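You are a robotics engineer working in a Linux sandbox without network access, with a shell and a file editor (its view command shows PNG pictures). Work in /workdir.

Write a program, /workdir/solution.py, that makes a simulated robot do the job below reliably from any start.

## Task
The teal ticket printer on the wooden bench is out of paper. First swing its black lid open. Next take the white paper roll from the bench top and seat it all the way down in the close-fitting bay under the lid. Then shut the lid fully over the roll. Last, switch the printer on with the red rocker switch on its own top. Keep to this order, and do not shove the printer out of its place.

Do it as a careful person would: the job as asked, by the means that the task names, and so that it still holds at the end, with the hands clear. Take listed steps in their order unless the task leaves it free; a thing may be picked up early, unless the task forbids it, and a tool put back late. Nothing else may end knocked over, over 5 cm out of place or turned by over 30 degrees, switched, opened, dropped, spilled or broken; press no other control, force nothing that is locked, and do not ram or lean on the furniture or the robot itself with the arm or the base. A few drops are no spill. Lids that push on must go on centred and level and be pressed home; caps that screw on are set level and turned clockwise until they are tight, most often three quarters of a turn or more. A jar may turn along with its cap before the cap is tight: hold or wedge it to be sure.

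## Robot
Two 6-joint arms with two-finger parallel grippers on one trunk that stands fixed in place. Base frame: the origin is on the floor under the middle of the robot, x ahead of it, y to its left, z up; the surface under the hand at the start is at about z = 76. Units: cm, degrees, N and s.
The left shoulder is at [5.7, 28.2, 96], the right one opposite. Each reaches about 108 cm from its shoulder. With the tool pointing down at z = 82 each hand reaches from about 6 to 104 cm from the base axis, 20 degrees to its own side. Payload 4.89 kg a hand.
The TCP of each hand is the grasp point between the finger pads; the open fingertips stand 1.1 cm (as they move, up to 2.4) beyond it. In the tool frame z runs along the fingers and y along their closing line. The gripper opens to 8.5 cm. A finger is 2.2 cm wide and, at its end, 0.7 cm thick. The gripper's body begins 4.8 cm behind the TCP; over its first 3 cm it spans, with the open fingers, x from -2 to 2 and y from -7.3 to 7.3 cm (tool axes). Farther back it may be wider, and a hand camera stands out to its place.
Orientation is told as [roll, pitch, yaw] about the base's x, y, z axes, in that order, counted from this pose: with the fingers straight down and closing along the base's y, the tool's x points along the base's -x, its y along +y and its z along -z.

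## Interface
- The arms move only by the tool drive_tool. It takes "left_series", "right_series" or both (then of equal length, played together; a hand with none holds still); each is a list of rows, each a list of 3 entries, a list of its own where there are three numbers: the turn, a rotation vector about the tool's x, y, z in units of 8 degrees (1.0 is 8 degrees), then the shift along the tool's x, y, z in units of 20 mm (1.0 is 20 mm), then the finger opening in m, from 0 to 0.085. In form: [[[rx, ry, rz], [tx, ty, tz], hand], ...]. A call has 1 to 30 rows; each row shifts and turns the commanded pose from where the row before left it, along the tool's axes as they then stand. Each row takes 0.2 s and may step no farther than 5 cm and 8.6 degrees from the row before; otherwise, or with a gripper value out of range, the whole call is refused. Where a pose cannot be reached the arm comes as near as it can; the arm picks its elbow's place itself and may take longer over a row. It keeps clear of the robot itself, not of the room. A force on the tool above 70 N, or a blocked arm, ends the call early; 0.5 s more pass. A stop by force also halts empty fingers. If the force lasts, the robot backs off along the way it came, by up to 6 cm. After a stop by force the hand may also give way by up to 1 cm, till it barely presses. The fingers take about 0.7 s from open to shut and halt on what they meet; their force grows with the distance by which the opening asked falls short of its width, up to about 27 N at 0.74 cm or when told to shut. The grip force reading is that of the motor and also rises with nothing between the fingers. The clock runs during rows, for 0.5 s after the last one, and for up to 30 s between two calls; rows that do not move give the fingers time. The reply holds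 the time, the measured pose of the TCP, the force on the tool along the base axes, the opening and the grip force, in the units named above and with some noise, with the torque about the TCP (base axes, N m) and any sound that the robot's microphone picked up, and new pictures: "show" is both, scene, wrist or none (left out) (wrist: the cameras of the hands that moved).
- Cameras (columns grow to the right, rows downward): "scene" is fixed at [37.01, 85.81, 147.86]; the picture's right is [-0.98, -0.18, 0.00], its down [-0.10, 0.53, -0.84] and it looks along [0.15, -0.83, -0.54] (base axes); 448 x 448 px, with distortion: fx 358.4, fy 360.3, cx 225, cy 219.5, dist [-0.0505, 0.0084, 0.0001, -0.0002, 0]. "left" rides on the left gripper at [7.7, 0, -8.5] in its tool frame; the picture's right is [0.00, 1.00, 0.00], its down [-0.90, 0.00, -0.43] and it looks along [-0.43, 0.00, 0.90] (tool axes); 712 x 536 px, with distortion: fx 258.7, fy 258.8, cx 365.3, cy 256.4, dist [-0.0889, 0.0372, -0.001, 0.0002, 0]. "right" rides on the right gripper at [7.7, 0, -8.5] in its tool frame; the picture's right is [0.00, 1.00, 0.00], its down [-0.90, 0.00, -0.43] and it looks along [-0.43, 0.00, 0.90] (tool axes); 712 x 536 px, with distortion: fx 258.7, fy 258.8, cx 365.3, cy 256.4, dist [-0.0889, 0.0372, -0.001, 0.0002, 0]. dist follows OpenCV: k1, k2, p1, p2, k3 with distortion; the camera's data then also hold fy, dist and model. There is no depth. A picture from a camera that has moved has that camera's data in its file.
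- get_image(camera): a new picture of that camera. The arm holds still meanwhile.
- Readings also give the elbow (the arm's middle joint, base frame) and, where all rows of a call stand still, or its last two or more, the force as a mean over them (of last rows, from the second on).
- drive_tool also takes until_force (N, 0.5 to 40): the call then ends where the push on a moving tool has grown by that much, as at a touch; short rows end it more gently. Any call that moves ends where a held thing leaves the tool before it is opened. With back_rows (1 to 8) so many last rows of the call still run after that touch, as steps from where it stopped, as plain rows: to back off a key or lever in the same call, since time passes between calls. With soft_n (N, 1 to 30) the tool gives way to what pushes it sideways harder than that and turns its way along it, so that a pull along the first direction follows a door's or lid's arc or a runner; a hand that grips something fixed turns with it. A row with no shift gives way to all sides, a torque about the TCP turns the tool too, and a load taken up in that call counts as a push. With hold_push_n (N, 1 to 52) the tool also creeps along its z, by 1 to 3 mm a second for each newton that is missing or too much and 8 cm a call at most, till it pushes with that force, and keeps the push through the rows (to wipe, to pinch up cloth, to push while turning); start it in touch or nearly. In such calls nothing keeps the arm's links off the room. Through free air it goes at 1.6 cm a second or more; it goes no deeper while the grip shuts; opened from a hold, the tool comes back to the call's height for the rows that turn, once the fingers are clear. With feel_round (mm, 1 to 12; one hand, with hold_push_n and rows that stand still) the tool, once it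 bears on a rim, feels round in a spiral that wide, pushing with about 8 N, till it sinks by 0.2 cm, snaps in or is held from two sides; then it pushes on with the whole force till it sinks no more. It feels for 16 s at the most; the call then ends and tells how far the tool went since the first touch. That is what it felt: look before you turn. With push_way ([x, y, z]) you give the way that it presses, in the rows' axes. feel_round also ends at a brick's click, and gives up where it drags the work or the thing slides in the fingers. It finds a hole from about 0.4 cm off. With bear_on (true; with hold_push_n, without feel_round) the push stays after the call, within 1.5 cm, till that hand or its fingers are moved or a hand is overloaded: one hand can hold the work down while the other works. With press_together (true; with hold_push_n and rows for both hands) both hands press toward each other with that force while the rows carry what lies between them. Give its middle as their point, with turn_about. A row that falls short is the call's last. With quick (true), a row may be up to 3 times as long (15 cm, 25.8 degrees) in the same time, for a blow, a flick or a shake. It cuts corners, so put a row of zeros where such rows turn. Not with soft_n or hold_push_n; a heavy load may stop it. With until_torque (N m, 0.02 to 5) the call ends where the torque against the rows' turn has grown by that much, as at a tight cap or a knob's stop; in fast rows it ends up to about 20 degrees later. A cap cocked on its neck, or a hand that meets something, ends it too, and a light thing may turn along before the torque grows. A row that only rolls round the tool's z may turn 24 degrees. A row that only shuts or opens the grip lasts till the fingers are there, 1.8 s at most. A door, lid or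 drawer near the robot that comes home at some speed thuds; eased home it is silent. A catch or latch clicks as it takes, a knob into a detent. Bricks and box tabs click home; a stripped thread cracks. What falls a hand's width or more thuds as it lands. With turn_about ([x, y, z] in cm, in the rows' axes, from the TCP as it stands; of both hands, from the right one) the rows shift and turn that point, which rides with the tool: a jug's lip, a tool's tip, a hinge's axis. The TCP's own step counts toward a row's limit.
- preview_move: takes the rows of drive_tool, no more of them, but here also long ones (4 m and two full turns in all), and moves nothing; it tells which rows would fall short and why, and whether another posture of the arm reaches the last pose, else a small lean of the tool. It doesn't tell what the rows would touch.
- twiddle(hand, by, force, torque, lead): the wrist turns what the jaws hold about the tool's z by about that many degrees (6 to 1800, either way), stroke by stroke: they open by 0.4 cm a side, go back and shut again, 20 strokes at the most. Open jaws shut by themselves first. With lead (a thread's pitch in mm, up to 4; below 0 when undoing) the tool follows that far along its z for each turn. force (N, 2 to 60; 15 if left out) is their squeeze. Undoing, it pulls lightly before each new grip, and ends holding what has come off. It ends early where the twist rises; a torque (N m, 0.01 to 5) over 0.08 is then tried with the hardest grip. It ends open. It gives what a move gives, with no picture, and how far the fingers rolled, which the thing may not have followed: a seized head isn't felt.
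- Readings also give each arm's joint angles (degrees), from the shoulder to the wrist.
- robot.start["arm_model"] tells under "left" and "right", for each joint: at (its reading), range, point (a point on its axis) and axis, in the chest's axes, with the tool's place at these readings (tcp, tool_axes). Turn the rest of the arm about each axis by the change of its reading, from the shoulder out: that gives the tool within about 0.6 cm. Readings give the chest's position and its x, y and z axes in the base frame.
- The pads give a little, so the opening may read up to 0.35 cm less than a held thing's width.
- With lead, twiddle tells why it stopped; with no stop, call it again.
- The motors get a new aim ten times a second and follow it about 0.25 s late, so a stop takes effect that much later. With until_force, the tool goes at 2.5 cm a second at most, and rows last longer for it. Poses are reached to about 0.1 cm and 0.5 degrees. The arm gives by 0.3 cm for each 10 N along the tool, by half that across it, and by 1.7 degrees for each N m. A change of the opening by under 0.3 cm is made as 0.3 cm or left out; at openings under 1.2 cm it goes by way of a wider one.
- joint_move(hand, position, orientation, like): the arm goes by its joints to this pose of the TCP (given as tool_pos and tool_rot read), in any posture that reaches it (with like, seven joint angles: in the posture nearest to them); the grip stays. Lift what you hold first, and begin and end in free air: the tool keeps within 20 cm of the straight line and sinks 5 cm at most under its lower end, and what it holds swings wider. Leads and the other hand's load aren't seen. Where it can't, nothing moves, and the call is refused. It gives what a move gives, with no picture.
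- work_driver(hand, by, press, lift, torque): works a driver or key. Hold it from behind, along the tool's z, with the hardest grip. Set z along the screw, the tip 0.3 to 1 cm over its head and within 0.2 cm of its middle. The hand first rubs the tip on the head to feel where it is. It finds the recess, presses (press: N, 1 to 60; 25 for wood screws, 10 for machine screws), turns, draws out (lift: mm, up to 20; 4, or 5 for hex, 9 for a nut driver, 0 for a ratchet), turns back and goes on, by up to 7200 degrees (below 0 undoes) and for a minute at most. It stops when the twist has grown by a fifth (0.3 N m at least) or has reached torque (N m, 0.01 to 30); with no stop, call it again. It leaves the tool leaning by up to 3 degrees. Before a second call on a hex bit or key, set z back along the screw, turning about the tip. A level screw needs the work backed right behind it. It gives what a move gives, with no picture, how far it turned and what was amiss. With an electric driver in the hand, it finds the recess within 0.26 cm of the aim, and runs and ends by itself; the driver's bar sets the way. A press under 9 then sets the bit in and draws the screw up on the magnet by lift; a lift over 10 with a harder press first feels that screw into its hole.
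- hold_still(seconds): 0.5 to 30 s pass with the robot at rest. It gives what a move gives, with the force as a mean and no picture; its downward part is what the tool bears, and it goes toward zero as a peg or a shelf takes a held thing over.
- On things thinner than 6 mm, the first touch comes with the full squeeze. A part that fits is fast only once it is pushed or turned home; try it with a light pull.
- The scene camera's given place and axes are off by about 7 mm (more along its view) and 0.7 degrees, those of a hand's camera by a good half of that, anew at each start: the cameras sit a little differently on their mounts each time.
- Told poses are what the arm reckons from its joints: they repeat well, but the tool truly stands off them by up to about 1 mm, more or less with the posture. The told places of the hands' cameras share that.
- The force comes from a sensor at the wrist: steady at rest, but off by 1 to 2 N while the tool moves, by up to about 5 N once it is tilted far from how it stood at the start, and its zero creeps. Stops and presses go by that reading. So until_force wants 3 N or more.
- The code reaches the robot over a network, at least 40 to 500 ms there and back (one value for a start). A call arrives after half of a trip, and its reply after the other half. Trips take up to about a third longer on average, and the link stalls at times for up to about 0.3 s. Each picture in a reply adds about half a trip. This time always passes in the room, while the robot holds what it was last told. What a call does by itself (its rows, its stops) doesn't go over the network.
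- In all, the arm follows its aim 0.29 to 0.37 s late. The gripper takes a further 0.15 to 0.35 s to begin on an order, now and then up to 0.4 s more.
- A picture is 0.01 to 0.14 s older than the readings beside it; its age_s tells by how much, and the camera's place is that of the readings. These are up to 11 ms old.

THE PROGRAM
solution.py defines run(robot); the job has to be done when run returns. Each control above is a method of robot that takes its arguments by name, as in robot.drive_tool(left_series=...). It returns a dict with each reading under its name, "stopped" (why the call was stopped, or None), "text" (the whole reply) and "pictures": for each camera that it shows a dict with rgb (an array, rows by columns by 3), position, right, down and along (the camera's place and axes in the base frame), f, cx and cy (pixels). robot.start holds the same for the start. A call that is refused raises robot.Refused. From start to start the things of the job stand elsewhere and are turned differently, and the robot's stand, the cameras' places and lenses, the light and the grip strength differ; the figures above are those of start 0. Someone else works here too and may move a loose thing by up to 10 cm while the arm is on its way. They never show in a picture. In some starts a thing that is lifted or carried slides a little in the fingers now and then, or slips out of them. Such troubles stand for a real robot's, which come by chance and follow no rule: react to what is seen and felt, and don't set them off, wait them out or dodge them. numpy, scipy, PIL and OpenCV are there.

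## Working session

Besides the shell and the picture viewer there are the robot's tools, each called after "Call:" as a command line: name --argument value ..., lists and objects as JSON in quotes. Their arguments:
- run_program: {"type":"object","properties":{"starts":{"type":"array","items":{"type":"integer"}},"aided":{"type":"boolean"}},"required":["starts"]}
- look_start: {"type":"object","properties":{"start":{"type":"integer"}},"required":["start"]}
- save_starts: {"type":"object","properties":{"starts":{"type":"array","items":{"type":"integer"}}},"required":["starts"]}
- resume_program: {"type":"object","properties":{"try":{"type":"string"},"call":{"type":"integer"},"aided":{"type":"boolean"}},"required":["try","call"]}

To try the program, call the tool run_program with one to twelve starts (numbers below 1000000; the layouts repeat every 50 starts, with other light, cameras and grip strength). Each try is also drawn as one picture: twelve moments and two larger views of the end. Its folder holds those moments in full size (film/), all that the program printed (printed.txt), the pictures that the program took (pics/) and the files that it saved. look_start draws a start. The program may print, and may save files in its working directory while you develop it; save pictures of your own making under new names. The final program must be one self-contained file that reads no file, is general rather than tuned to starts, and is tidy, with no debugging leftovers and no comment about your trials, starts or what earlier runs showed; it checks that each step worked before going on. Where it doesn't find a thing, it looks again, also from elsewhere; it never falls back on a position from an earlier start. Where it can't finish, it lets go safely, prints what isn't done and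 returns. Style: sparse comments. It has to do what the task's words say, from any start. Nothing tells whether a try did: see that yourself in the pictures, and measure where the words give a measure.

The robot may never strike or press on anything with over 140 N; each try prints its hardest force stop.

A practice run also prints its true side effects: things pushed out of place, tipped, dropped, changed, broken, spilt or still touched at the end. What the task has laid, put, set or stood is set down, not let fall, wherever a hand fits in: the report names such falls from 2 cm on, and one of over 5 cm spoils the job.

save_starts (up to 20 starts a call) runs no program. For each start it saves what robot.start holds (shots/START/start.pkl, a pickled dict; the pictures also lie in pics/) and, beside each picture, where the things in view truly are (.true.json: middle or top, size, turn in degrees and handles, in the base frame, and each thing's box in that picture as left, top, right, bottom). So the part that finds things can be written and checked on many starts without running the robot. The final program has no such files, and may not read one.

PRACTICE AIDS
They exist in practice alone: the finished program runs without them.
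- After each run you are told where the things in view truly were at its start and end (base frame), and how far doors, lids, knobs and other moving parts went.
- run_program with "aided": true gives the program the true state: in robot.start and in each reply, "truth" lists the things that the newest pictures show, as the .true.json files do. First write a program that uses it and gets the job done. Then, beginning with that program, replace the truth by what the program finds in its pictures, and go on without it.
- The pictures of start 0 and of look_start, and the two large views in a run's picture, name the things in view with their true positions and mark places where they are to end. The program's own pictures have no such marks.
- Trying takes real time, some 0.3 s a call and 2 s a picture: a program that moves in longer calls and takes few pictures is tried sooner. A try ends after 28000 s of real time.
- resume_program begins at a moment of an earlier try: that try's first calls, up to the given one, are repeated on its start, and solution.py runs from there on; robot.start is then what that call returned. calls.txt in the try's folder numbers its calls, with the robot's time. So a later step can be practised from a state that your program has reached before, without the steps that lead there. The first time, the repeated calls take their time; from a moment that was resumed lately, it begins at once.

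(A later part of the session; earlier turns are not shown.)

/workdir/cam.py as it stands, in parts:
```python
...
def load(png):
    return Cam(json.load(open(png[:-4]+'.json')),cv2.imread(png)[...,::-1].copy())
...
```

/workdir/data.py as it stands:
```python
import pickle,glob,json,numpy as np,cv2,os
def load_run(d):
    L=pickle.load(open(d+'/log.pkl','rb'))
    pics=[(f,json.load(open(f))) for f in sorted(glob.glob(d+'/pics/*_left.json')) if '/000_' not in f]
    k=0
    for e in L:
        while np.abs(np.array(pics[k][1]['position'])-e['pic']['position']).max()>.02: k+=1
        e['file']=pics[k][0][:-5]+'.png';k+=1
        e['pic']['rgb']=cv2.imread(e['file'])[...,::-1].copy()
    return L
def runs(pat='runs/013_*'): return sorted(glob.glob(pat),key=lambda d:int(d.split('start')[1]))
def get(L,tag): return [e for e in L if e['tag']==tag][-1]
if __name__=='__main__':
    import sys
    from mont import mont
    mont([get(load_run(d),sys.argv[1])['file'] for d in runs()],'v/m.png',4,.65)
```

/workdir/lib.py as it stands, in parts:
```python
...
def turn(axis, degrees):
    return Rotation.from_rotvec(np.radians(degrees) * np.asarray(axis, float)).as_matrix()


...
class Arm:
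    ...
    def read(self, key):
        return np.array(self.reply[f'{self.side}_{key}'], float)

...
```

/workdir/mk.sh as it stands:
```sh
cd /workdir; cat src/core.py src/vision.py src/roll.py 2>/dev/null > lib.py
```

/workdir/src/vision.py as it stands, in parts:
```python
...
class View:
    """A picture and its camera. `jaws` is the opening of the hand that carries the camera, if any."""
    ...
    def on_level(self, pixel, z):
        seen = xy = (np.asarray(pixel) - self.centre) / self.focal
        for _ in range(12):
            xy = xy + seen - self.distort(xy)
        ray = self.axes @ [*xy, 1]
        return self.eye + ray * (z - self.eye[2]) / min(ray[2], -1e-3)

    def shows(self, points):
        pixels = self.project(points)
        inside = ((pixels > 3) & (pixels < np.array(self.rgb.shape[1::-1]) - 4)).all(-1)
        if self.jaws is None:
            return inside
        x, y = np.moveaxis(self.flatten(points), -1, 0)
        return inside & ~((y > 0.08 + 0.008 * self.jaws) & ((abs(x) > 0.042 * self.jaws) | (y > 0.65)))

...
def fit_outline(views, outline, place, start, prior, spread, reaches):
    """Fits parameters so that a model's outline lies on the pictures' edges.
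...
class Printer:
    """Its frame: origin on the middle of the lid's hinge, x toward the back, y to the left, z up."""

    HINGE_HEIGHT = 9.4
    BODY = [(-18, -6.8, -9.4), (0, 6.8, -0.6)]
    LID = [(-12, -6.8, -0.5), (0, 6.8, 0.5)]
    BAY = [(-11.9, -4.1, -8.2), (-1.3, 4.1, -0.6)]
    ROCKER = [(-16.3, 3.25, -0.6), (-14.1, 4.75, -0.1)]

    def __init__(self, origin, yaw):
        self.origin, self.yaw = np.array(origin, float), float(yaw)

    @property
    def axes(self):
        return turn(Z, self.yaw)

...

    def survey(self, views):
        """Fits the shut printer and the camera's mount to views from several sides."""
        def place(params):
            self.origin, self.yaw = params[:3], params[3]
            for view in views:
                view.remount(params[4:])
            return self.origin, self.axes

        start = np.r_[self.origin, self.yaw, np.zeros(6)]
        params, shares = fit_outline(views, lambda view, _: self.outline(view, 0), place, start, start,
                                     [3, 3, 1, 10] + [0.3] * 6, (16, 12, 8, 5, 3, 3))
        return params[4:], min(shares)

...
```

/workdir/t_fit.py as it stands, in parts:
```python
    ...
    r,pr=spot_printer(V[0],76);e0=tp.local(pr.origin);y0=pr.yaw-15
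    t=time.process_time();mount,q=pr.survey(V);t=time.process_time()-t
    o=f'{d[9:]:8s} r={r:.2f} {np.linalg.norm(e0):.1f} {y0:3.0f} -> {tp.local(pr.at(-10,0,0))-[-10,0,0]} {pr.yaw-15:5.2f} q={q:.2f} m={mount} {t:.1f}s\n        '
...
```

View /workdir/v/m.png

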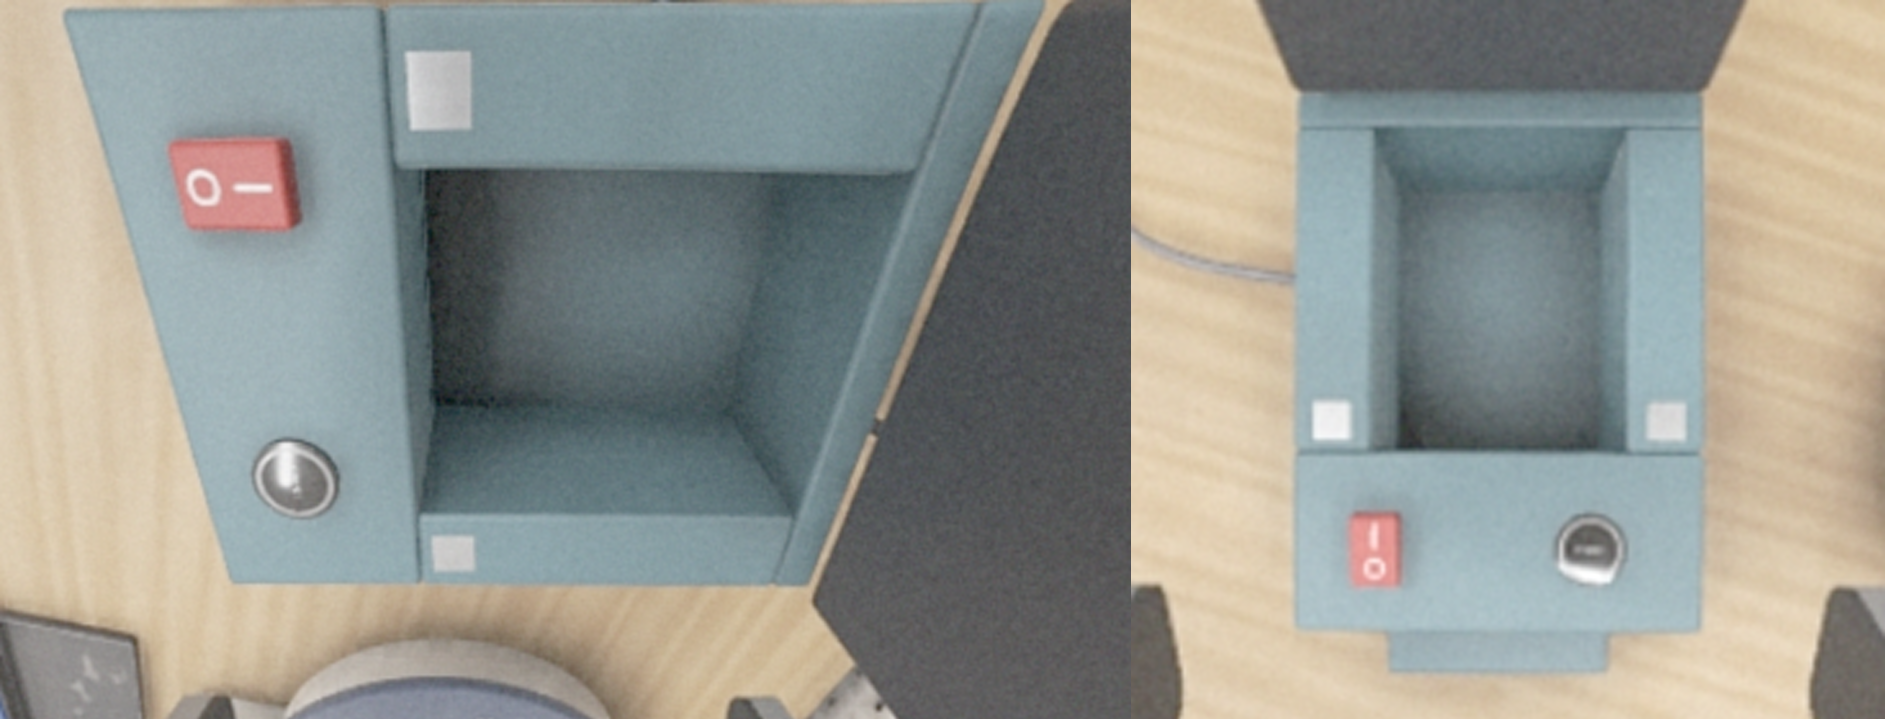

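```bash
cd /workdir && python3 - <<'E'
s=open('src/vision.py').read()
s=s.replace("LID = [(-12, -6.8, -0.5), (0, 6.8, 0.5)]","LID = [(-12.03, -6.72, -0.5), (0, 6.72, 0.47)]")
s=s.replace("BAY = [(-11.9, -4.1, -8.2), (-1.3, 4.1, -0.6)]","BAY = [(-12.03, -4.24, -8.2), (-1.12, 4.24, -0.6)]")
s=s.replace("ROCKER = [(-16.3, 3.25, -0.6), (-14.1, 4.75, -0.1)]","ROCKER = [(-16.33, 3.25, -0.6), (-14.07, 4.78, 0)]")
s=s.replace('''    def survey(self, views):
        """Fits''','''    def survey(self, views, height_doubt):
        """Fits''').replace("[3, 3, 1, 10] + [0.3] * 6","[3, 3, height_doubt, 10] + [0.3] * 6")
open('src/vision.py','w').write(s)
E
cat > src/roll.py <<'E'


def circle(radius, z, angles):
    """Points and tangents on a circle round the z axis."""
    c, s = np.cos(angles), np.sin(angles)
    return np.c_[radius * c, radius * s, 0 * c + z], np.c_[-s, c, 0 * c]


class Roll:
    """Its frame: origin in the middle, z along the core."""

    RADIUS, HALF, CORE = 3.2, 3.4, 1.25
    STANDING = [2, 2, 0.1, 0.01, 0.01, 0.01]
    LYING = [2, 2, 0.1, 0.01, 0.01, 15]
    LOOSE = [1, 1, 1, 6, 6, 0.01]

    def __init__(self, centre, axes=np.eye(3)):
        self.centre, self.axes = np.array(centre, float), axes

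    @property
    def upright(self):
        return abs(self.axes[2, 2]) > 0.7

    @classmethod
    def outline(cls, eye, margin=0.0):
        radius, end = cls.RADIUS + margin, np.sign(eye[2]) * (cls.HALF + margin)
        around = np.linspace(0, 2 * np.pi, 40, endpoint=False)
        bearing, away = np.arctan2(eye[1], eye[0]), np.hypot(eye[0], eye[1])
        span = np.arccos(min(1, radius / away))
        near = np.cos(around - bearing) > np.cos(span)
        parts = [circle(radius, -end, around[near])]
        if span > 0.3:
            for z in np.linspace(-2.8, 2.8, 8):
                parts.append((circle(radius, z, bearing + np.array([-span, span]))[0], np.array([Z, Z])))
        if margin or abs(eye[2]) < cls.HALF:
            parts.append(circle(radius, end, around[near == (abs(eye[2]) < cls.HALF)]))
        else:
            parts += [circle(radius, end, around), circle(cls.CORE, end, around[::2])]
        return tuple(np.vstack(part) for part in zip(*parts))

    def fitted(self, view, spread, reaches=(12, 7, 4, 3)):
        """The roll moved onto the picture's edges, and the share of its outline that was met."""
        def place(params):
            return self.centre + params[:3], turn(params[3:], 1) @ self.axes

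        def outline(view, params):
            centre, axes = place(params)
            return self.outline((view.eye - centre) @ axes)

        params, (share,) = fit_outline([view], outline, place, np.zeros(6), np.zeros(6), spread, reaches)
        return Roll(*place(params)), share

    def likeness(self, view):
        """Up to 1 where the picture has a dark core in a white end and no white round the outline."""
        def sample(points):
            points = self.centre + points @ self.axes.T
            colours = view.colours(points) + 4
            return colours.min(1), np.ptp(colours, axis=1) / colours.max(1), view.shows(points)

        eye = (view.eye - self.centre) @ self.axes
        if eye[2] - self.HALF < 0.15 * np.linalg.norm(eye):
            return 0
        around = np.linspace(0, 2 * np.pi, 16, endpoint=False)
        core, _, core_shown = sample(circle(0.6, self.HALF, around[::2])[0])
        ring, tint, shown = sample(np.vstack([circle(r, self.HALF, around)[0] for r in (1.9, 2.6)]))
        white = np.median(ring)
        end = np.mean(shown & (tint < 0.27) & (ring > 0.75 * white)) * np.mean(core_shown & (core < 0.72 * white))
        if end < 0.6 or white < 70:
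            return 0
        outside, tint, _ = sample(self.outline(eye, 0.6)[0])
        return end * np.mean((outside < 0.75 * white) | (tint > 0.27))


def dark_spots(view):
    """Pixel centres and areas of compact patches that are darker than all around them."""
    level, spots = view.rgb.min(-1), {}
    for limit in range(50, 230, 15):
        _, _, stats, centres = cv2.connectedComponentsWithStats(np.uint8(level < limit))
        for (_, _, width, height, area), centre in zip(stats[1:], centres[1:]):
            if 8 < area < 5000 and area > 0.4 * width * height:
                spots[tuple(np.round(centre / 3))] = centre, area
    return spots.values()


def spot_roll(view, floor, plausible, lying=False):
    """Looks for the roll on a level surface by its core; plausible(centre) says where it may be."""
    poses = [turn(Z, heading) @ turn(Y, 90) for heading in range(0, 360, 15)] if lying else [np.eye(3)]
    guesses = []
    for pixel, area in dark_spots(view):
        end = view.on_level(pixel, floor + (Roll.RADIUS if lying else 2 * Roll.HALF))
        if plausible(end) and 0.4 < area * (np.linalg.norm(end - view.eye) / view.focal[0]) ** 2 < 16:
            rolls = [Roll(end - Roll.HALF * axes[:, 2], axes) for axes in poses]
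            guesses += [(roll.likeness(view), roll) for roll in rolls]
    best = 0.4, None
    for likeness, guess in sorted(guesses, key=lambda guess: -guess[0])[:5]:
        if likeness > 0.3:
            roll, share = guess.fitted(view, Roll.LYING if lying else Roll.STANDING)
            best = max(best, (share * np.sqrt(roll.likeness(view)), roll), key=lambda pair: pair[0])
    return best
E
sed -i 's/best = 0.4, None/best = 0, None/' src/roll.py; sh mk.sh; sed -i 's/pr.survey(V)/pr.survey(V,.3)/' t_fit.py; python3 t_fit.py | grep start; cat > t_roll.py <<'E'
from lib import *
import pickle,json,glob,time
ok=lambda p:12<p[0]<108 and abs(p[1])<75
for s in range(40):
    st=pickle.load(open(f'shots/{s}/start.pkl','rb'))
    T={t['name']:t for f in glob.glob(f'shots/{s}/pics/*.true.json') for t in json.load(open(f))['things']}
    c=np.array(T['ticket roll']['centre']);o=f'{s:2d}'
    for k,p in st['pictures'].items():
        v=View(p,None if k=='scene' else 8.5);r,ro=spot_roll(v,76,ok);r2,_=spot_roll(v,76,ok,True)
        o+=f' | {k[0]}{"v" if v.shows(c+3.4*Z) else " "} {r:.2f} '+(f'{np.linalg.norm(ro.centre-c):5.1f}' if ro else ' '*5)+f' ly {r2:.2f}'
    print(o)
E
time python3 t_roll.py
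```

```text
start1   r=1.00 0.7  -1 -> [-0.08 -0.09 -0.26]  0.43 q=0.93 m=[-0.03  0.21  0.29 -0.06 -0.01 -0.05] 0.1s
start3   r=1.00 0.7  -1 -> [-0.09 -0.01 -0.39] -0.30 q=0.95 m=[ 0.31 -0.12 -0.00  0.12  0.16 -0.05] 0.1s
start4   r=1.00 0.7  -1 -> [ 0.00 -0.08 -0.23]  0.56 q=0.96 m=[ 0.18  0.11  0.08  0.02  0.05  0.05] 0.1s
start6   r=1.00 0.6  -1 -> [ 0.10  0.11 -0.12]  0.34 q=0.93 m=[ 0.11  0.39  0.54 -0.28  0.07  0.01] 0.1s
start9   r=1.00 0.7  -1 -> [-0.03  0.08 -0.21]  0.45 q=0.94 m=[ 0.07  0.28  0.11 -0.34  0.00  0.02] 0.1s
start11  r=1.00 0.4   1 -> [-0.04  0.07 -0.27]  0.02 q=0.96 m=[ 0.44  0.26  0.20  0.07  0.21  0.05] 0.1s
start13  r=1.00 0.5  -1 -> [-0.00 -0.12 -0.26]  0.05 q=0.90 m=[-0.22  0.21  0.24 -0.31 -0.20 -0.09] 0.1s
start20  r=1.00 0.6  -1 -> [-0.09 -0.02 -0.28]  0.40 q=0.90 m=[ 0.27 -0.34  0.05  0.12  0.10 -0.01] 0.1s
start23  r=1.00 0.4  -1 -> [-0.03  0.06 -0.39]  0.01 q=0.91 m=[ 0.05  0.01  0.01  0.11  0.12  0.01] 0.1s
start24  r=0.94 0.2  -1 -> [ 0.01  0.05 -0.30]  0.27 q=0.93 m=[-0.05 -0.23 -0.14  0.02 -0.15 -0.06] 0.1s
start25  r=1.00 0.8  -1 -> [ 0.13 -0.06 -0.15]  0.11 q=0.89 m=[-0.03  0.48  0.26 -0.34 -0.11 -0.02] 0.1s
start34  r=1.00 0.6  -1 -> [-0.04 -0.03 -0.24]  0.16 q=0.91 m=[ 0.12  0.22  0.21 -0.11 -0.04 -0.04] 0.1s
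 0 | sv 0.99   2.3 ly 0.71 | rv 0.73   0.7 ly 0.53 | lv 0.96   0.2 ly 0.30
 1 | sv 0.86   1.8 ly 0.69 | r  0.00       ly 0.61 | l  0.00       ly 0.36
 2 | sv 0.87   1.0 ly 0.73 | r  0.00       ly 0.50 | l  0.00       ly 0.46
 3 | sv 0.98   3.1 ly 0.75 | r  0.00       ly 0.61 | l  0.00       ly 0.00
 4 | sv 0.94   1.8 ly 0.57 | rv 0.81   0.4 ly 0.51 | lv 0.99   0.5 ly 0.49
 5 | sv 0.97   2.2 ly 0.67 | rv 0.75   1.2 ly 0.58 | lv 0.98   0.0 ly 0.34
 6 | sv 0.88   1.0 ly 0.42 | rv 1.00   0.4 ly 0.52 | l  0.00       ly 0.00
 7 | sv 0.92   1.7 ly 0.69 | rv 1.00   0.6 ly 0.55 | lv 0.00       ly 0.30
 8 | sv 0.90   1.1 ly 0.83 | rv 1.00   0.5 ly 0.44 | l  0.00       ly 0.43
 9 | sv 0.95   1.2 ly 0.00 | rv 0.95   0.8 ly 0.51 | lv 0.90   0.6 ly 0.37
10 | sv 0.97   2.7 ly 0.56 | rv 0.35   0.5 ly 0.00 | lv 1.00   0.8 ly 0.51
11 | sv 0.98   0.7 ly 0.43 | rv 0.99   0.5 ly 0.54 | lv 0.78   0.6 ly 0.33
12 | sv 0.89   1.7 ly 0.85 | rv 0.97   1.3 ly 0.61 | l  0.00       ly 0.44
13 | sv 0.94   0.5 ly 0.54 | rv 0.95   0.1 ly 0.46 | l  0.20 116.3 ly 0.00
14 | sv 0.91   0.7 ly 0.39 | rv 1.00   0.4 ly 0.50 | l  0.00       ly 0.00
15 | sv 0.95   0.5 ly 0.82 | rv 1.00   0.3 ly 0.49 | l  0.00       ly 0.00
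16 | sv 0.89   1.5 ly 0.70 | rv 1.00   0.4 ly 0.57 | l  0.00       ly 0.00
17 | sv 0.95   2.6 ly 0.81 | rv 0.93   0.9 ly 0.58 | lv 0.67   2.3 ly 0.65
18 | sv 0.89   1.2 ly 0.41 | rv 1.00   0.4 ly 0.00 | lv 0.95   1.7 ly 0.56
19 | sv 0.93   2.2 ly 0.71 | rv 0.98   0.5 ly 0.55 | l  0.00       ly 0.00
20 | sv 0.81   1.7 ly 0.71 | rv 0.97   0.4 ly 0.61 | l  0.00       ly 0.43
21 | sv 0.89   0.1 ly 0.81 | rv 0.98   0.8 ly 0.52 | l  0.00       ly 0.52
22 | sv 0.87   0.6 ly 0.53 | rv 0.92   0.6 ly 0.00 | l  0.00       ly 0.00
23 | sv 0.97   0.6 ly 0.57 | rv 1.00   0.2 ly 0.52 | l  0.00       ly 0.00
24 | sv 0.96   1.6 ly 0.75 | rv 0.98   1.0 ly 0.59 | l  0.00       ly 0.00
25 | sv 0.98   0.3 ly 0.67 | rv 0.93   0.3 ly 0.56 | lv 0.98   0.8 ly 0.46
26 | sv 0.94   0.8 ly 0.70 | rv 0.98   0.4 ly 0.48 | lv 1.00   1.0 ly 0.37
27 | sv 0.99   3.6 ly 0.00 | rv 0.97   0.5 ly 0.58 | l  0.00       ly 0.54
28 | sv 0.96   2.0 ly 0.78 | rv 0.99   0.4 ly 0.58 | lv 0.99   0.3 ly 0.59
29 | sv 0.96   1.8 ly 0.68 | rv 0.98   0.2 ly 0.58 | l  0.00       ly 0.00
30 | sv 0.97   1.5 ly 0.72 | rv 0.90   0.2 ly 0.58 | l  0.00       ly 0.43
31 | sv 0.87   2.1 ly 0.62 | rv 0.98   0.5 ly 0.54 | lv 0.95   0.5 ly 0.38
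32 | sv 0.83   1.6 ly 0.60 | rv 0.99   0.7 ly 0.55 | l  0.00       ly 0.00
33 | sv 0.87   1.0 ly 0.57 | r  0.00       ly 0.60 | l  0.00       ly 0.00
34 | sv 0.92   1.1 ly 0.78 | r  0.00       ly 0.52 | lv 0.00       ly 0.00
35 | sv 0.94   2.5 ly 0.76 | r  0.00       ly 0.59 | l  0.00       ly 0.00
36 | sv 0.98   2.2 ly 0.63 | r  0.00       ly 0.56 | lv 0.95   0.3 ly 0.65
37 | sv 0.93   2.4 ly 0.60 | rv 0.99   0.4 ly 0.65 | l  0.00       ly 0.00
38 | sv 0.83   2.5 ly 0.79 | rv 1.00   0.5 ly 0.54 | l  0.00       ly 0.00
39 | sv 0.91   0.4 ly 0.58 | r  0.28  59.3 ly 0.55 | l  0.00       ly 0.00
real	1m25.671s
user	1m26.244s
sys	0m0.811s
```

```bash
cd /workdir && ls && cat mk.sh && cat src/core.py
```

```text
cam.py
data.py
kin.py
lib.py
lib0.py
main.py
mk.sh
mont.py
pics
reach.py
runs
shots
solution.py
src
start0
t_dims.py
t_fit.py
t_roll.py
t_spot.py
tab.py
tab2.py
v
cd /workdir; cat src/core.py src/vision.py src/roll.py 2>/dev/null > lib.py
import itertools

import cv2
import numpy as np
from scipy.spatial.transform import Rotation

X, Y, Z = np.eye(3)
DOWN = np.diag([-1.0, 1.0, -1.0])


class Failed(Exception):
    pass


def turn(axis, degrees):
    return Rotation.from_rotvec(np.radians(degrees) * np.asarray(axis, float)).as_matrix()


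def rotvec(matrix):
    return np.degrees(Rotation.from_matrix(matrix).as_rotvec())


def tool(yaw, lean, spin=0):
    """Tool axes: fingers down, leaning toward the heading yaw, then spun about themselves."""
    return turn(Z, yaw) @ turn(Y, -lean) @ DOWN @ turn(Z, spin)


class Arm:
    """One arm. Rows are relative, so the commanded pose is tracked as `aim`."""

    def __init__(self, robot, side):
        self.robot, self.side = robot, side
        self.reply = robot.start
        self.opening = 8.5
        self.clicked = False
        self.aim = self.pos, self.axes

    def read(self, key):
        return np.array(self.reply[f'{self.side}_{key}'], float)

    @property
    def pos(self):
        return self.read('tool_pos')

    @property
    def axes(self):
        return Rotation.from_euler('xyz', self.read('tool_rot'), degrees=True).as_matrix() @ DOWN

    @property
    def force(self):
        return self.read('wrist_force')

    @property
    def width(self):
        return float(self.read('grip_width'))

    def still(self, count):
        return [[[0, 0, 0], [0, 0, 0], self.opening / 100]] * count

    def rows(self, path, step, angle):
        pos, axes = self.aim
        rows = []
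        for goal, goal_axes in path:
            shift, spin = goal - pos, rotvec(axes.T @ goal_axes)
            n = int(np.ceil(max(np.linalg.norm(shift) / step, np.linalg.norm(spin) / angle, 1)))
            for _ in range(n):
                rows.append([(spin / n / 8).tolist(), (axes.T @ shift / n / 2).tolist(), self.opening / 100])
                axes = axes @ turn(spin, 1 / n)
            pos = goal
        return rows

    def reaches(self, *path):
        reply = self.robot.preview_move(**{f'{self.side}_series': self.rows(path, 400, 360)})
        return 'every row is in reach' in reply['text']

    def send(self, rows, **options):
        """Plays the rows; tells whether all of them ran."""
        for i in range(0, len(rows), 30):
            self.reply = self.robot.drive_tool(**{f'{self.side}_series': rows[i:i + 30]}, **options)
            self.clicked |= 'click' in self.reply['text']
            if self.reply['stopped'] or 'out of reach' in self.reply['text']:
                self.aim = self.pos, self.axes
                return False
            for spin, shift, _ in rows[i:i + 30]:
                pos, axes = self.aim
                self.aim = pos + 2 * axes @ shift, axes @ turn(spin, 8)
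        return True

    def travel(self, *path, step=4.0, opening=None):
        """A move through free air; tells whether the hand arrived."""
        if not self.reaches(*path):
            raise Failed(f'a pose is out of the {self.side} arm\'s reach')
        if opening is not None:
            self.opening = opening
        ran = self.send(self.rows(path, step, 7.5) + self.still(2))
        self.aim = self.pos, self.axes
        goal, axes = path[-1]
        return ran and np.linalg.norm(goal - self.pos) < 1 and np.linalg.norm(rotvec(axes.T @ self.axes)) < 4

    def go(self, *path, **options):
        if not self.travel(*path, **options):
            raise Failed(f'the {self.side} hand was stopped on its way')

    def follow(self, path, step=1.0, **options):
        return self.send(self.rows(path, step, 4), **options)

    def nudge(self, shift, step=1.0, **options):
        return self.follow([(self.aim[0] + shift, self.aim[1])], step, **options)

    def feel(self, goal, force=4, step=0.3):
        """Creeps toward the goal; tells whether something was touched on the way."""
        return not self.nudge(goal - self.aim[0], step, until_force=force)

    def jaws(self, opening):
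        self.opening = opening
        self.send(self.still(4))
        return self.width

    def picture(self):
        return self.robot.get_image(camera=self.side)['pictures'][self.side]
```

```bash
cd /workdir && cat src/vision.py
```

```text
def unit(vectors):
    return vectors / np.maximum(np.linalg.norm(vectors, axis=-1, keepdims=True), 1e-9)


def grid(xs, ys, z):
    return np.array([(x, y, z) for x in xs for y in ys], float)


class View:
    """A picture and its camera. `jaws` is the opening of the hand that carries the camera, if any."""

    def __init__(self, picture, jaws=None, mount=np.zeros(6)):
        self.rgb = cv2.GaussianBlur(np.float32(picture['rgb']), (0, 0), 0.7)
        self.jaws = jaws
        self.told = np.array(picture['position']), np.array([picture[k] for k in ('right', 'down', 'along')]).T
        self.focal = np.array([picture['f'], picture.get('fy', picture['f'])])
        self.centre = np.array([picture['cx'], picture['cy']])
        self.dist = picture.get('dist', [0] * 5)
        self.remount(mount)

    def remount(self, mount):
        """Corrects the told place by a shift and a turn in the camera's own axes."""
        pos, axes = self.told
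        self.eye, self.axes = pos + axes @ mount[:3], axes @ turn(mount[3:], 1)

    def flatten(self, points):
        local = (points - self.eye) @ self.axes
        return local[..., :2] / np.maximum(local[..., 2:], 0.01)

    def distort(self, xy):
        k1, k2, p1, p2, k3 = self.dist
        x, y = np.moveaxis(np.clip(xy, -2.2, 2.2), -1, 0)
        r2 = np.minimum(x * x + y * y, 4.5)
        gain = 1 + r2 * (k1 + r2 * (k2 + r2 * k3))
        return np.stack([x * gain + 2 * p1 * x * y + p2 * (r2 + 2 * x * x),
                         y * gain + 2 * p2 * x * y + p1 * (r2 + 2 * y * y)], -1)

    def project(self, points):
        return self.distort(self.flatten(points)) * self.focal + self.centre

    def on_level(self, pixel, z):
        seen = xy = (np.asarray(pixel) - self.centre) / self.focal
        for _ in range(12):
            xy = xy + seen - self.distort(xy)
        ray = self.axes @ [*xy, 1]
        return self.eye + ray * (z - self.eye[2]) / min(ray[2], -1e-3)

    def shows(self, points):
        pixels = self.project(points)
        inside = ((pixels > 3) & (pixels < np.array(self.rgb.shape[1::-1]) - 4)).all(-1)
        if self.jaws is None:
            return inside
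        x, y = np.moveaxis(self.flatten(points), -1, 0)
        return inside & ~((y > 0.08 + 0.008 * self.jaws) & ((abs(x) > 0.042 * self.jaws) | (y > 0.65)))

    def sample(self, pixels):
        flat = np.float32(pixels).reshape(len(pixels), -1, 2)
        colours = cv2.remap(self.rgb, flat, None, cv2.INTER_LINEAR, borderMode=cv2.BORDER_REPLICATE)
        return colours.reshape(*pixels.shape[:-1], 3)

    def colours(self, points):
        return self.sample(self.project(points))

    def edges(self, points, tangents, reach):
        """For each point of an outline: the image normal, the nearby edge's pixel and its strength."""
        pixels = self.project(points)
        along = unit(self.project(points + 0.05 * tangents) - pixels)
        normal = along[:, ::-1] * [1, -1]
        steps = np.arange(-reach - 1, reach + 1.1, 0.5)
        line = pixels[:, None] + steps[:, None] * normal[:, None]
        profile = np.sqrt(sum(self.sample(line + k * along[:, None]) for k in (-2, 0, 2)) / 3)
        slope = np.linalg.norm(profile[:, 4:] - profile[:, :-4], axis=-1)
        peak = np.pad((slope[:, 1:-1] >= slope[:, 2:]) & (slope[:, 1:-1] >= slope[:, :-2]), ((0, 0), (1, 1)))
        rating = peak * np.sqrt(slope) * np.exp(-(steps[2:-2] / reach) ** 2)
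        best, rows = rating.argmax(1), np.arange(len(points))
        return normal, line[rows, best + 2], (slope * peak)[rows, best]


def fit_outline(views, outline, place, start, prior, spread, reaches):
    """Fits parameters so that a model's outline lies on the pictures' edges.

    outline(view, params) gives the visible points and tangents in the model's frame, place(params) that
    frame's origin and axes. Returns the parameters and, for each view, the share of its outline that was met.
    """
    params = np.array(start, float)
    for reach in reaches:
        origin, axes = place(params)
        found = []
        for view in views:
            points, tangents = outline(view, params)
            keep = view.shows(origin + points @ axes.T)
            if keep.sum() < 20:
                return params, [0.0] * len(views)
            points, tangents = points[keep], tangents[keep]
            normal, pixels, strength = view.edges(origin + points @ axes.T, tangents @ axes.T, reach)
            found.append((view, points, normal, pixels, strength > 0.5))

        def misses(params):
            origin, axes = place(params)
            return [np.where(clear, ((view.project(origin + points @ axes.T) - pixels) * normal).sum(1), 99)
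                    for view, points, normal, pixels, clear in found]

        for _ in range(4):
            miss = np.concatenate(misses(params))
            slopes = np.array([np.concatenate(misses(params + 0.01 * e)) - miss for e in np.eye(len(params))]) / 0.01
            weighted = slopes * 0.2 / (1 + (miss / (0.3 * reach)) ** 2) ** 2
            stiffness = 1 / np.square(spread)
            params = params - np.linalg.solve(weighted @ slopes.T + np.diag(stiffness),
                                              weighted @ miss + stiffness * (params - prior))
    return params, [float(np.mean(abs(miss) < 2)) for miss in misses(params)]


def box_edges(box, eye, top=False):
    """Points and tangents on a box's silhouette as seen from eye, with `top` on all of its top's rim too."""
    box = np.array(box, float)
    facing = np.array([eye < box[0], eye > box[1]])
    points, tangents = [], []
    for axis, i, j in itertools.product(range(3), (0, 1), (0, 1)):
        a, b = (axis + 1) % 3, (axis + 2) % 3
        low, high = box[:, axis]
        line = np.zeros((max(3, int((high - low) / 0.6)), 3))
        line[:, a], line[:, b] = box[i, a], box[j, b]
        line[:, axis] = np.linspace(low + 0.35, high - 0.35, len(line))
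        if top and axis < 2:
            wanted = line[0, 2] == box[1, 2]
        else:
            wanted = facing[i, a] != facing[j, b]
        if wanted:
            points += list(line)
            tangents += [np.eye(3)[axis]] * len(line)
    return np.reshape(points, (-1, 3)), np.reshape(tangents, (-1, 3))


def behind(box, eye, points):
    sight = np.where(abs(points - eye) < 1e-6, 1e-6, points - eye)
    cuts = (np.array(box)[:, None] - eye) / sight
    enter, leave = cuts.min(0).max(1), cuts.max(0).min(1)
    return (enter < leave - 0.003) & (enter < 0.99) & (leave > 0)


class Printer:
    """Its frame: origin on the middle of the lid's hinge, x toward the back, y to the left, z up."""

    HINGE_HEIGHT = 9.4
    BODY = [(-18, -6.8, -9.4), (0, 6.8, -0.6)]
    LID = [(-12.03, -6.72, -0.5), (0, 6.72, 0.47)]
    BAY = [(-12.03, -4.24, -8.2), (-1.12, 4.24, -0.6)]
    ROCKER = [(-16.33, 3.25, -0.6), (-14.07, 4.78, 0)]

    def __init__(self, origin, yaw):
        self.origin, self.yaw = np.array(origin, float), float(yaw)

    @property
    def axes(self):
        return turn(Z, self.yaw)

    def at(self, *point, lid=0):
        return self.origin + self.axes @ turn(Y, lid) @ point

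    def local(self, point):
        return (point - self.origin) @ self.axes

    def lid_outline(self, eye, angle):
        swing = turn(Y, angle)
        points, tangents = (part @ swing.T for part in box_edges(self.LID, eye @ swing))
        keep = ~behind(self.BODY, eye, points)
        return points[keep], tangents[keep]

    def outline(self, view, angle):
        eye, swing = self.local(view.eye), turn(Y, angle)
        parts = [box_edges(self.BODY, eye, top=True), box_edges(self.ROCKER, eye)]
        if angle > 45:
            parts.append(box_edges(self.BAY, eye, top=True))
        points, tangents = (np.vstack(part) for part in zip(*parts))
        keep = ~behind(self.BODY, eye, points) & ~behind(self.LID, eye @ swing, points @ swing)
        if angle > 0:
            return points[keep], tangents[keep]
        keep &= points[:, 0] < self.LID[0][0]
        lid_points, lid_tangents = self.lid_outline(eye, 0)
        return np.vstack([points[keep], lid_points]), np.vstack([tangents[keep], lid_tangents])

    def survey(self, views, height_doubt):
        """Fits the shut printer and the camera's mount to views from several sides."""
        def place(params):
            self.origin, self.yaw = params[:3], params[3]
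            for view in views:
                view.remount(params[4:])
            return self.origin, self.axes

        start = np.r_[self.origin, self.yaw, np.zeros(6)]
        params, shares = fit_outline(views, lambda view, _: self.outline(view, 0), place, start, start,
                                     [3, 3, height_doubt, 10] + [0.3] * 6, (16, 12, 8, 5, 3, 3))
        return params[4:], min(shares)

    def track(self, view, angle):
        """Refits its place on the bench; keeps the old one where the picture doesn't bear the new one out."""
        def place(params):
            return np.r_[params[:2], self.origin[2]], turn(Z, params[2])

        start = np.r_[self.origin[:2], self.yaw]
        params, (share,) = fit_outline([view], lambda view, _: self.outline(view, angle), place, start, start,
                                       [1, 1, 4], (14, 8, 5, 3))
        if share > 0.55:
            self.origin, self.yaw = place(params)[0], params[2]
        return share

    def lid_angle(self, view):
        """The angle at which the lid's face is dark up to its rim and no farther."""
        eye = self.local(view.eye)

        def rating(angle):
            points, tangents = (part @ self.axes.T for part in self.lid_outline(eye, angle))
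            keep = view.shows(points + self.origin)
            if keep.sum() < 12:
                return 0
            points, tangents = points[keep] + self.origin, tangents[keep]
            pixels = view.project(points)
            normal = unit(view.project(points + 0.05 * tangents) - pixels)[:, ::-1] * [1, -1]
            inward = view.project(points + 0.02 * (self.at(-6, 0, 0, lid=angle) - points)) - pixels
            normal *= np.sign((normal * inward).sum(1, keepdims=True))
            inner, outer = (view.sample(pixels + k * normal).max(1) + 5 for k in (4, -4))
            return np.clip(np.log(outer / inner), -0.5, 0.5).sum() / (len(points) + 8)

        ratings = [rating(angle) for angle in range(102)]
        return int(np.argmax(ratings)), max(ratings)


def spot_printer(view, bench):
    """Looks for a red rocker on a teal deck beside a black lid. Returns a rating up to 1 and the printer."""
    deck = np.vstack([grid((-17.3, -15, -12.9), (-6, -0.6, 1.8, 6), -0.6), grid((-17.3, -12.9), (-3, 4), -0.6)])
    lid = grid((-11, -8, -4, -1), (-5.8, -2, 2, 5.8), 0.5)
    rocker = np.mean(Printer.ROCKER, 0)
    red, green, blue = np.moveaxis(view.rgb + 4, -1, 0)
    _, _, stats, centres = cv2.connectedComponentsWithStats(np.uint8((red > 1.6 * green) & (red > 1.5 * blue)
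                                                                     & (green < 1.35 * blue) & (red > 60)))
    best = 0, None
    for area, centre in zip(stats[1:, 4], centres[1:]):
        spot = view.on_level(centre, bench + Printer.HINGE_HEIGHT + rocker[2])
        size = area * (np.linalg.norm(spot - view.eye) / view.focal[0]) ** 2
        if area < 4 or not 0.3 < size < 9 or np.linalg.norm(spot[:2]) > 130:
            continue
        yaws = np.arange(-180, 180, 2)
        points = spot + np.array([(np.vstack([deck, lid]) - rocker) @ turn(Z, -yaw) for yaw in yaws])
        r, g, b = np.moveaxis(view.colours(points) + 4, -1, 0)
        tint, shown, n = (g - r) / (g + r), view.shows(points), len(deck)
        teal = (shown & (tint > 0.07) & (b < 1.45 * g))[:, :n]
        black = (shown & (abs(tint) < 0.06))[:, n:] & (g[:, n:] < 0.85 * np.median(g[:, :n], 1, keepdims=True))
        ratings = teal.mean(1) * black.mean(1)
        i = np.argmax(sum(np.roll(ratings, k) for k in range(-3, 4)))
        if ratings[i] > best[0]:
            best = ratings[i], Printer(spot - turn(Z, yaws[i]) @ rocker, yaws[i])
    return best
```

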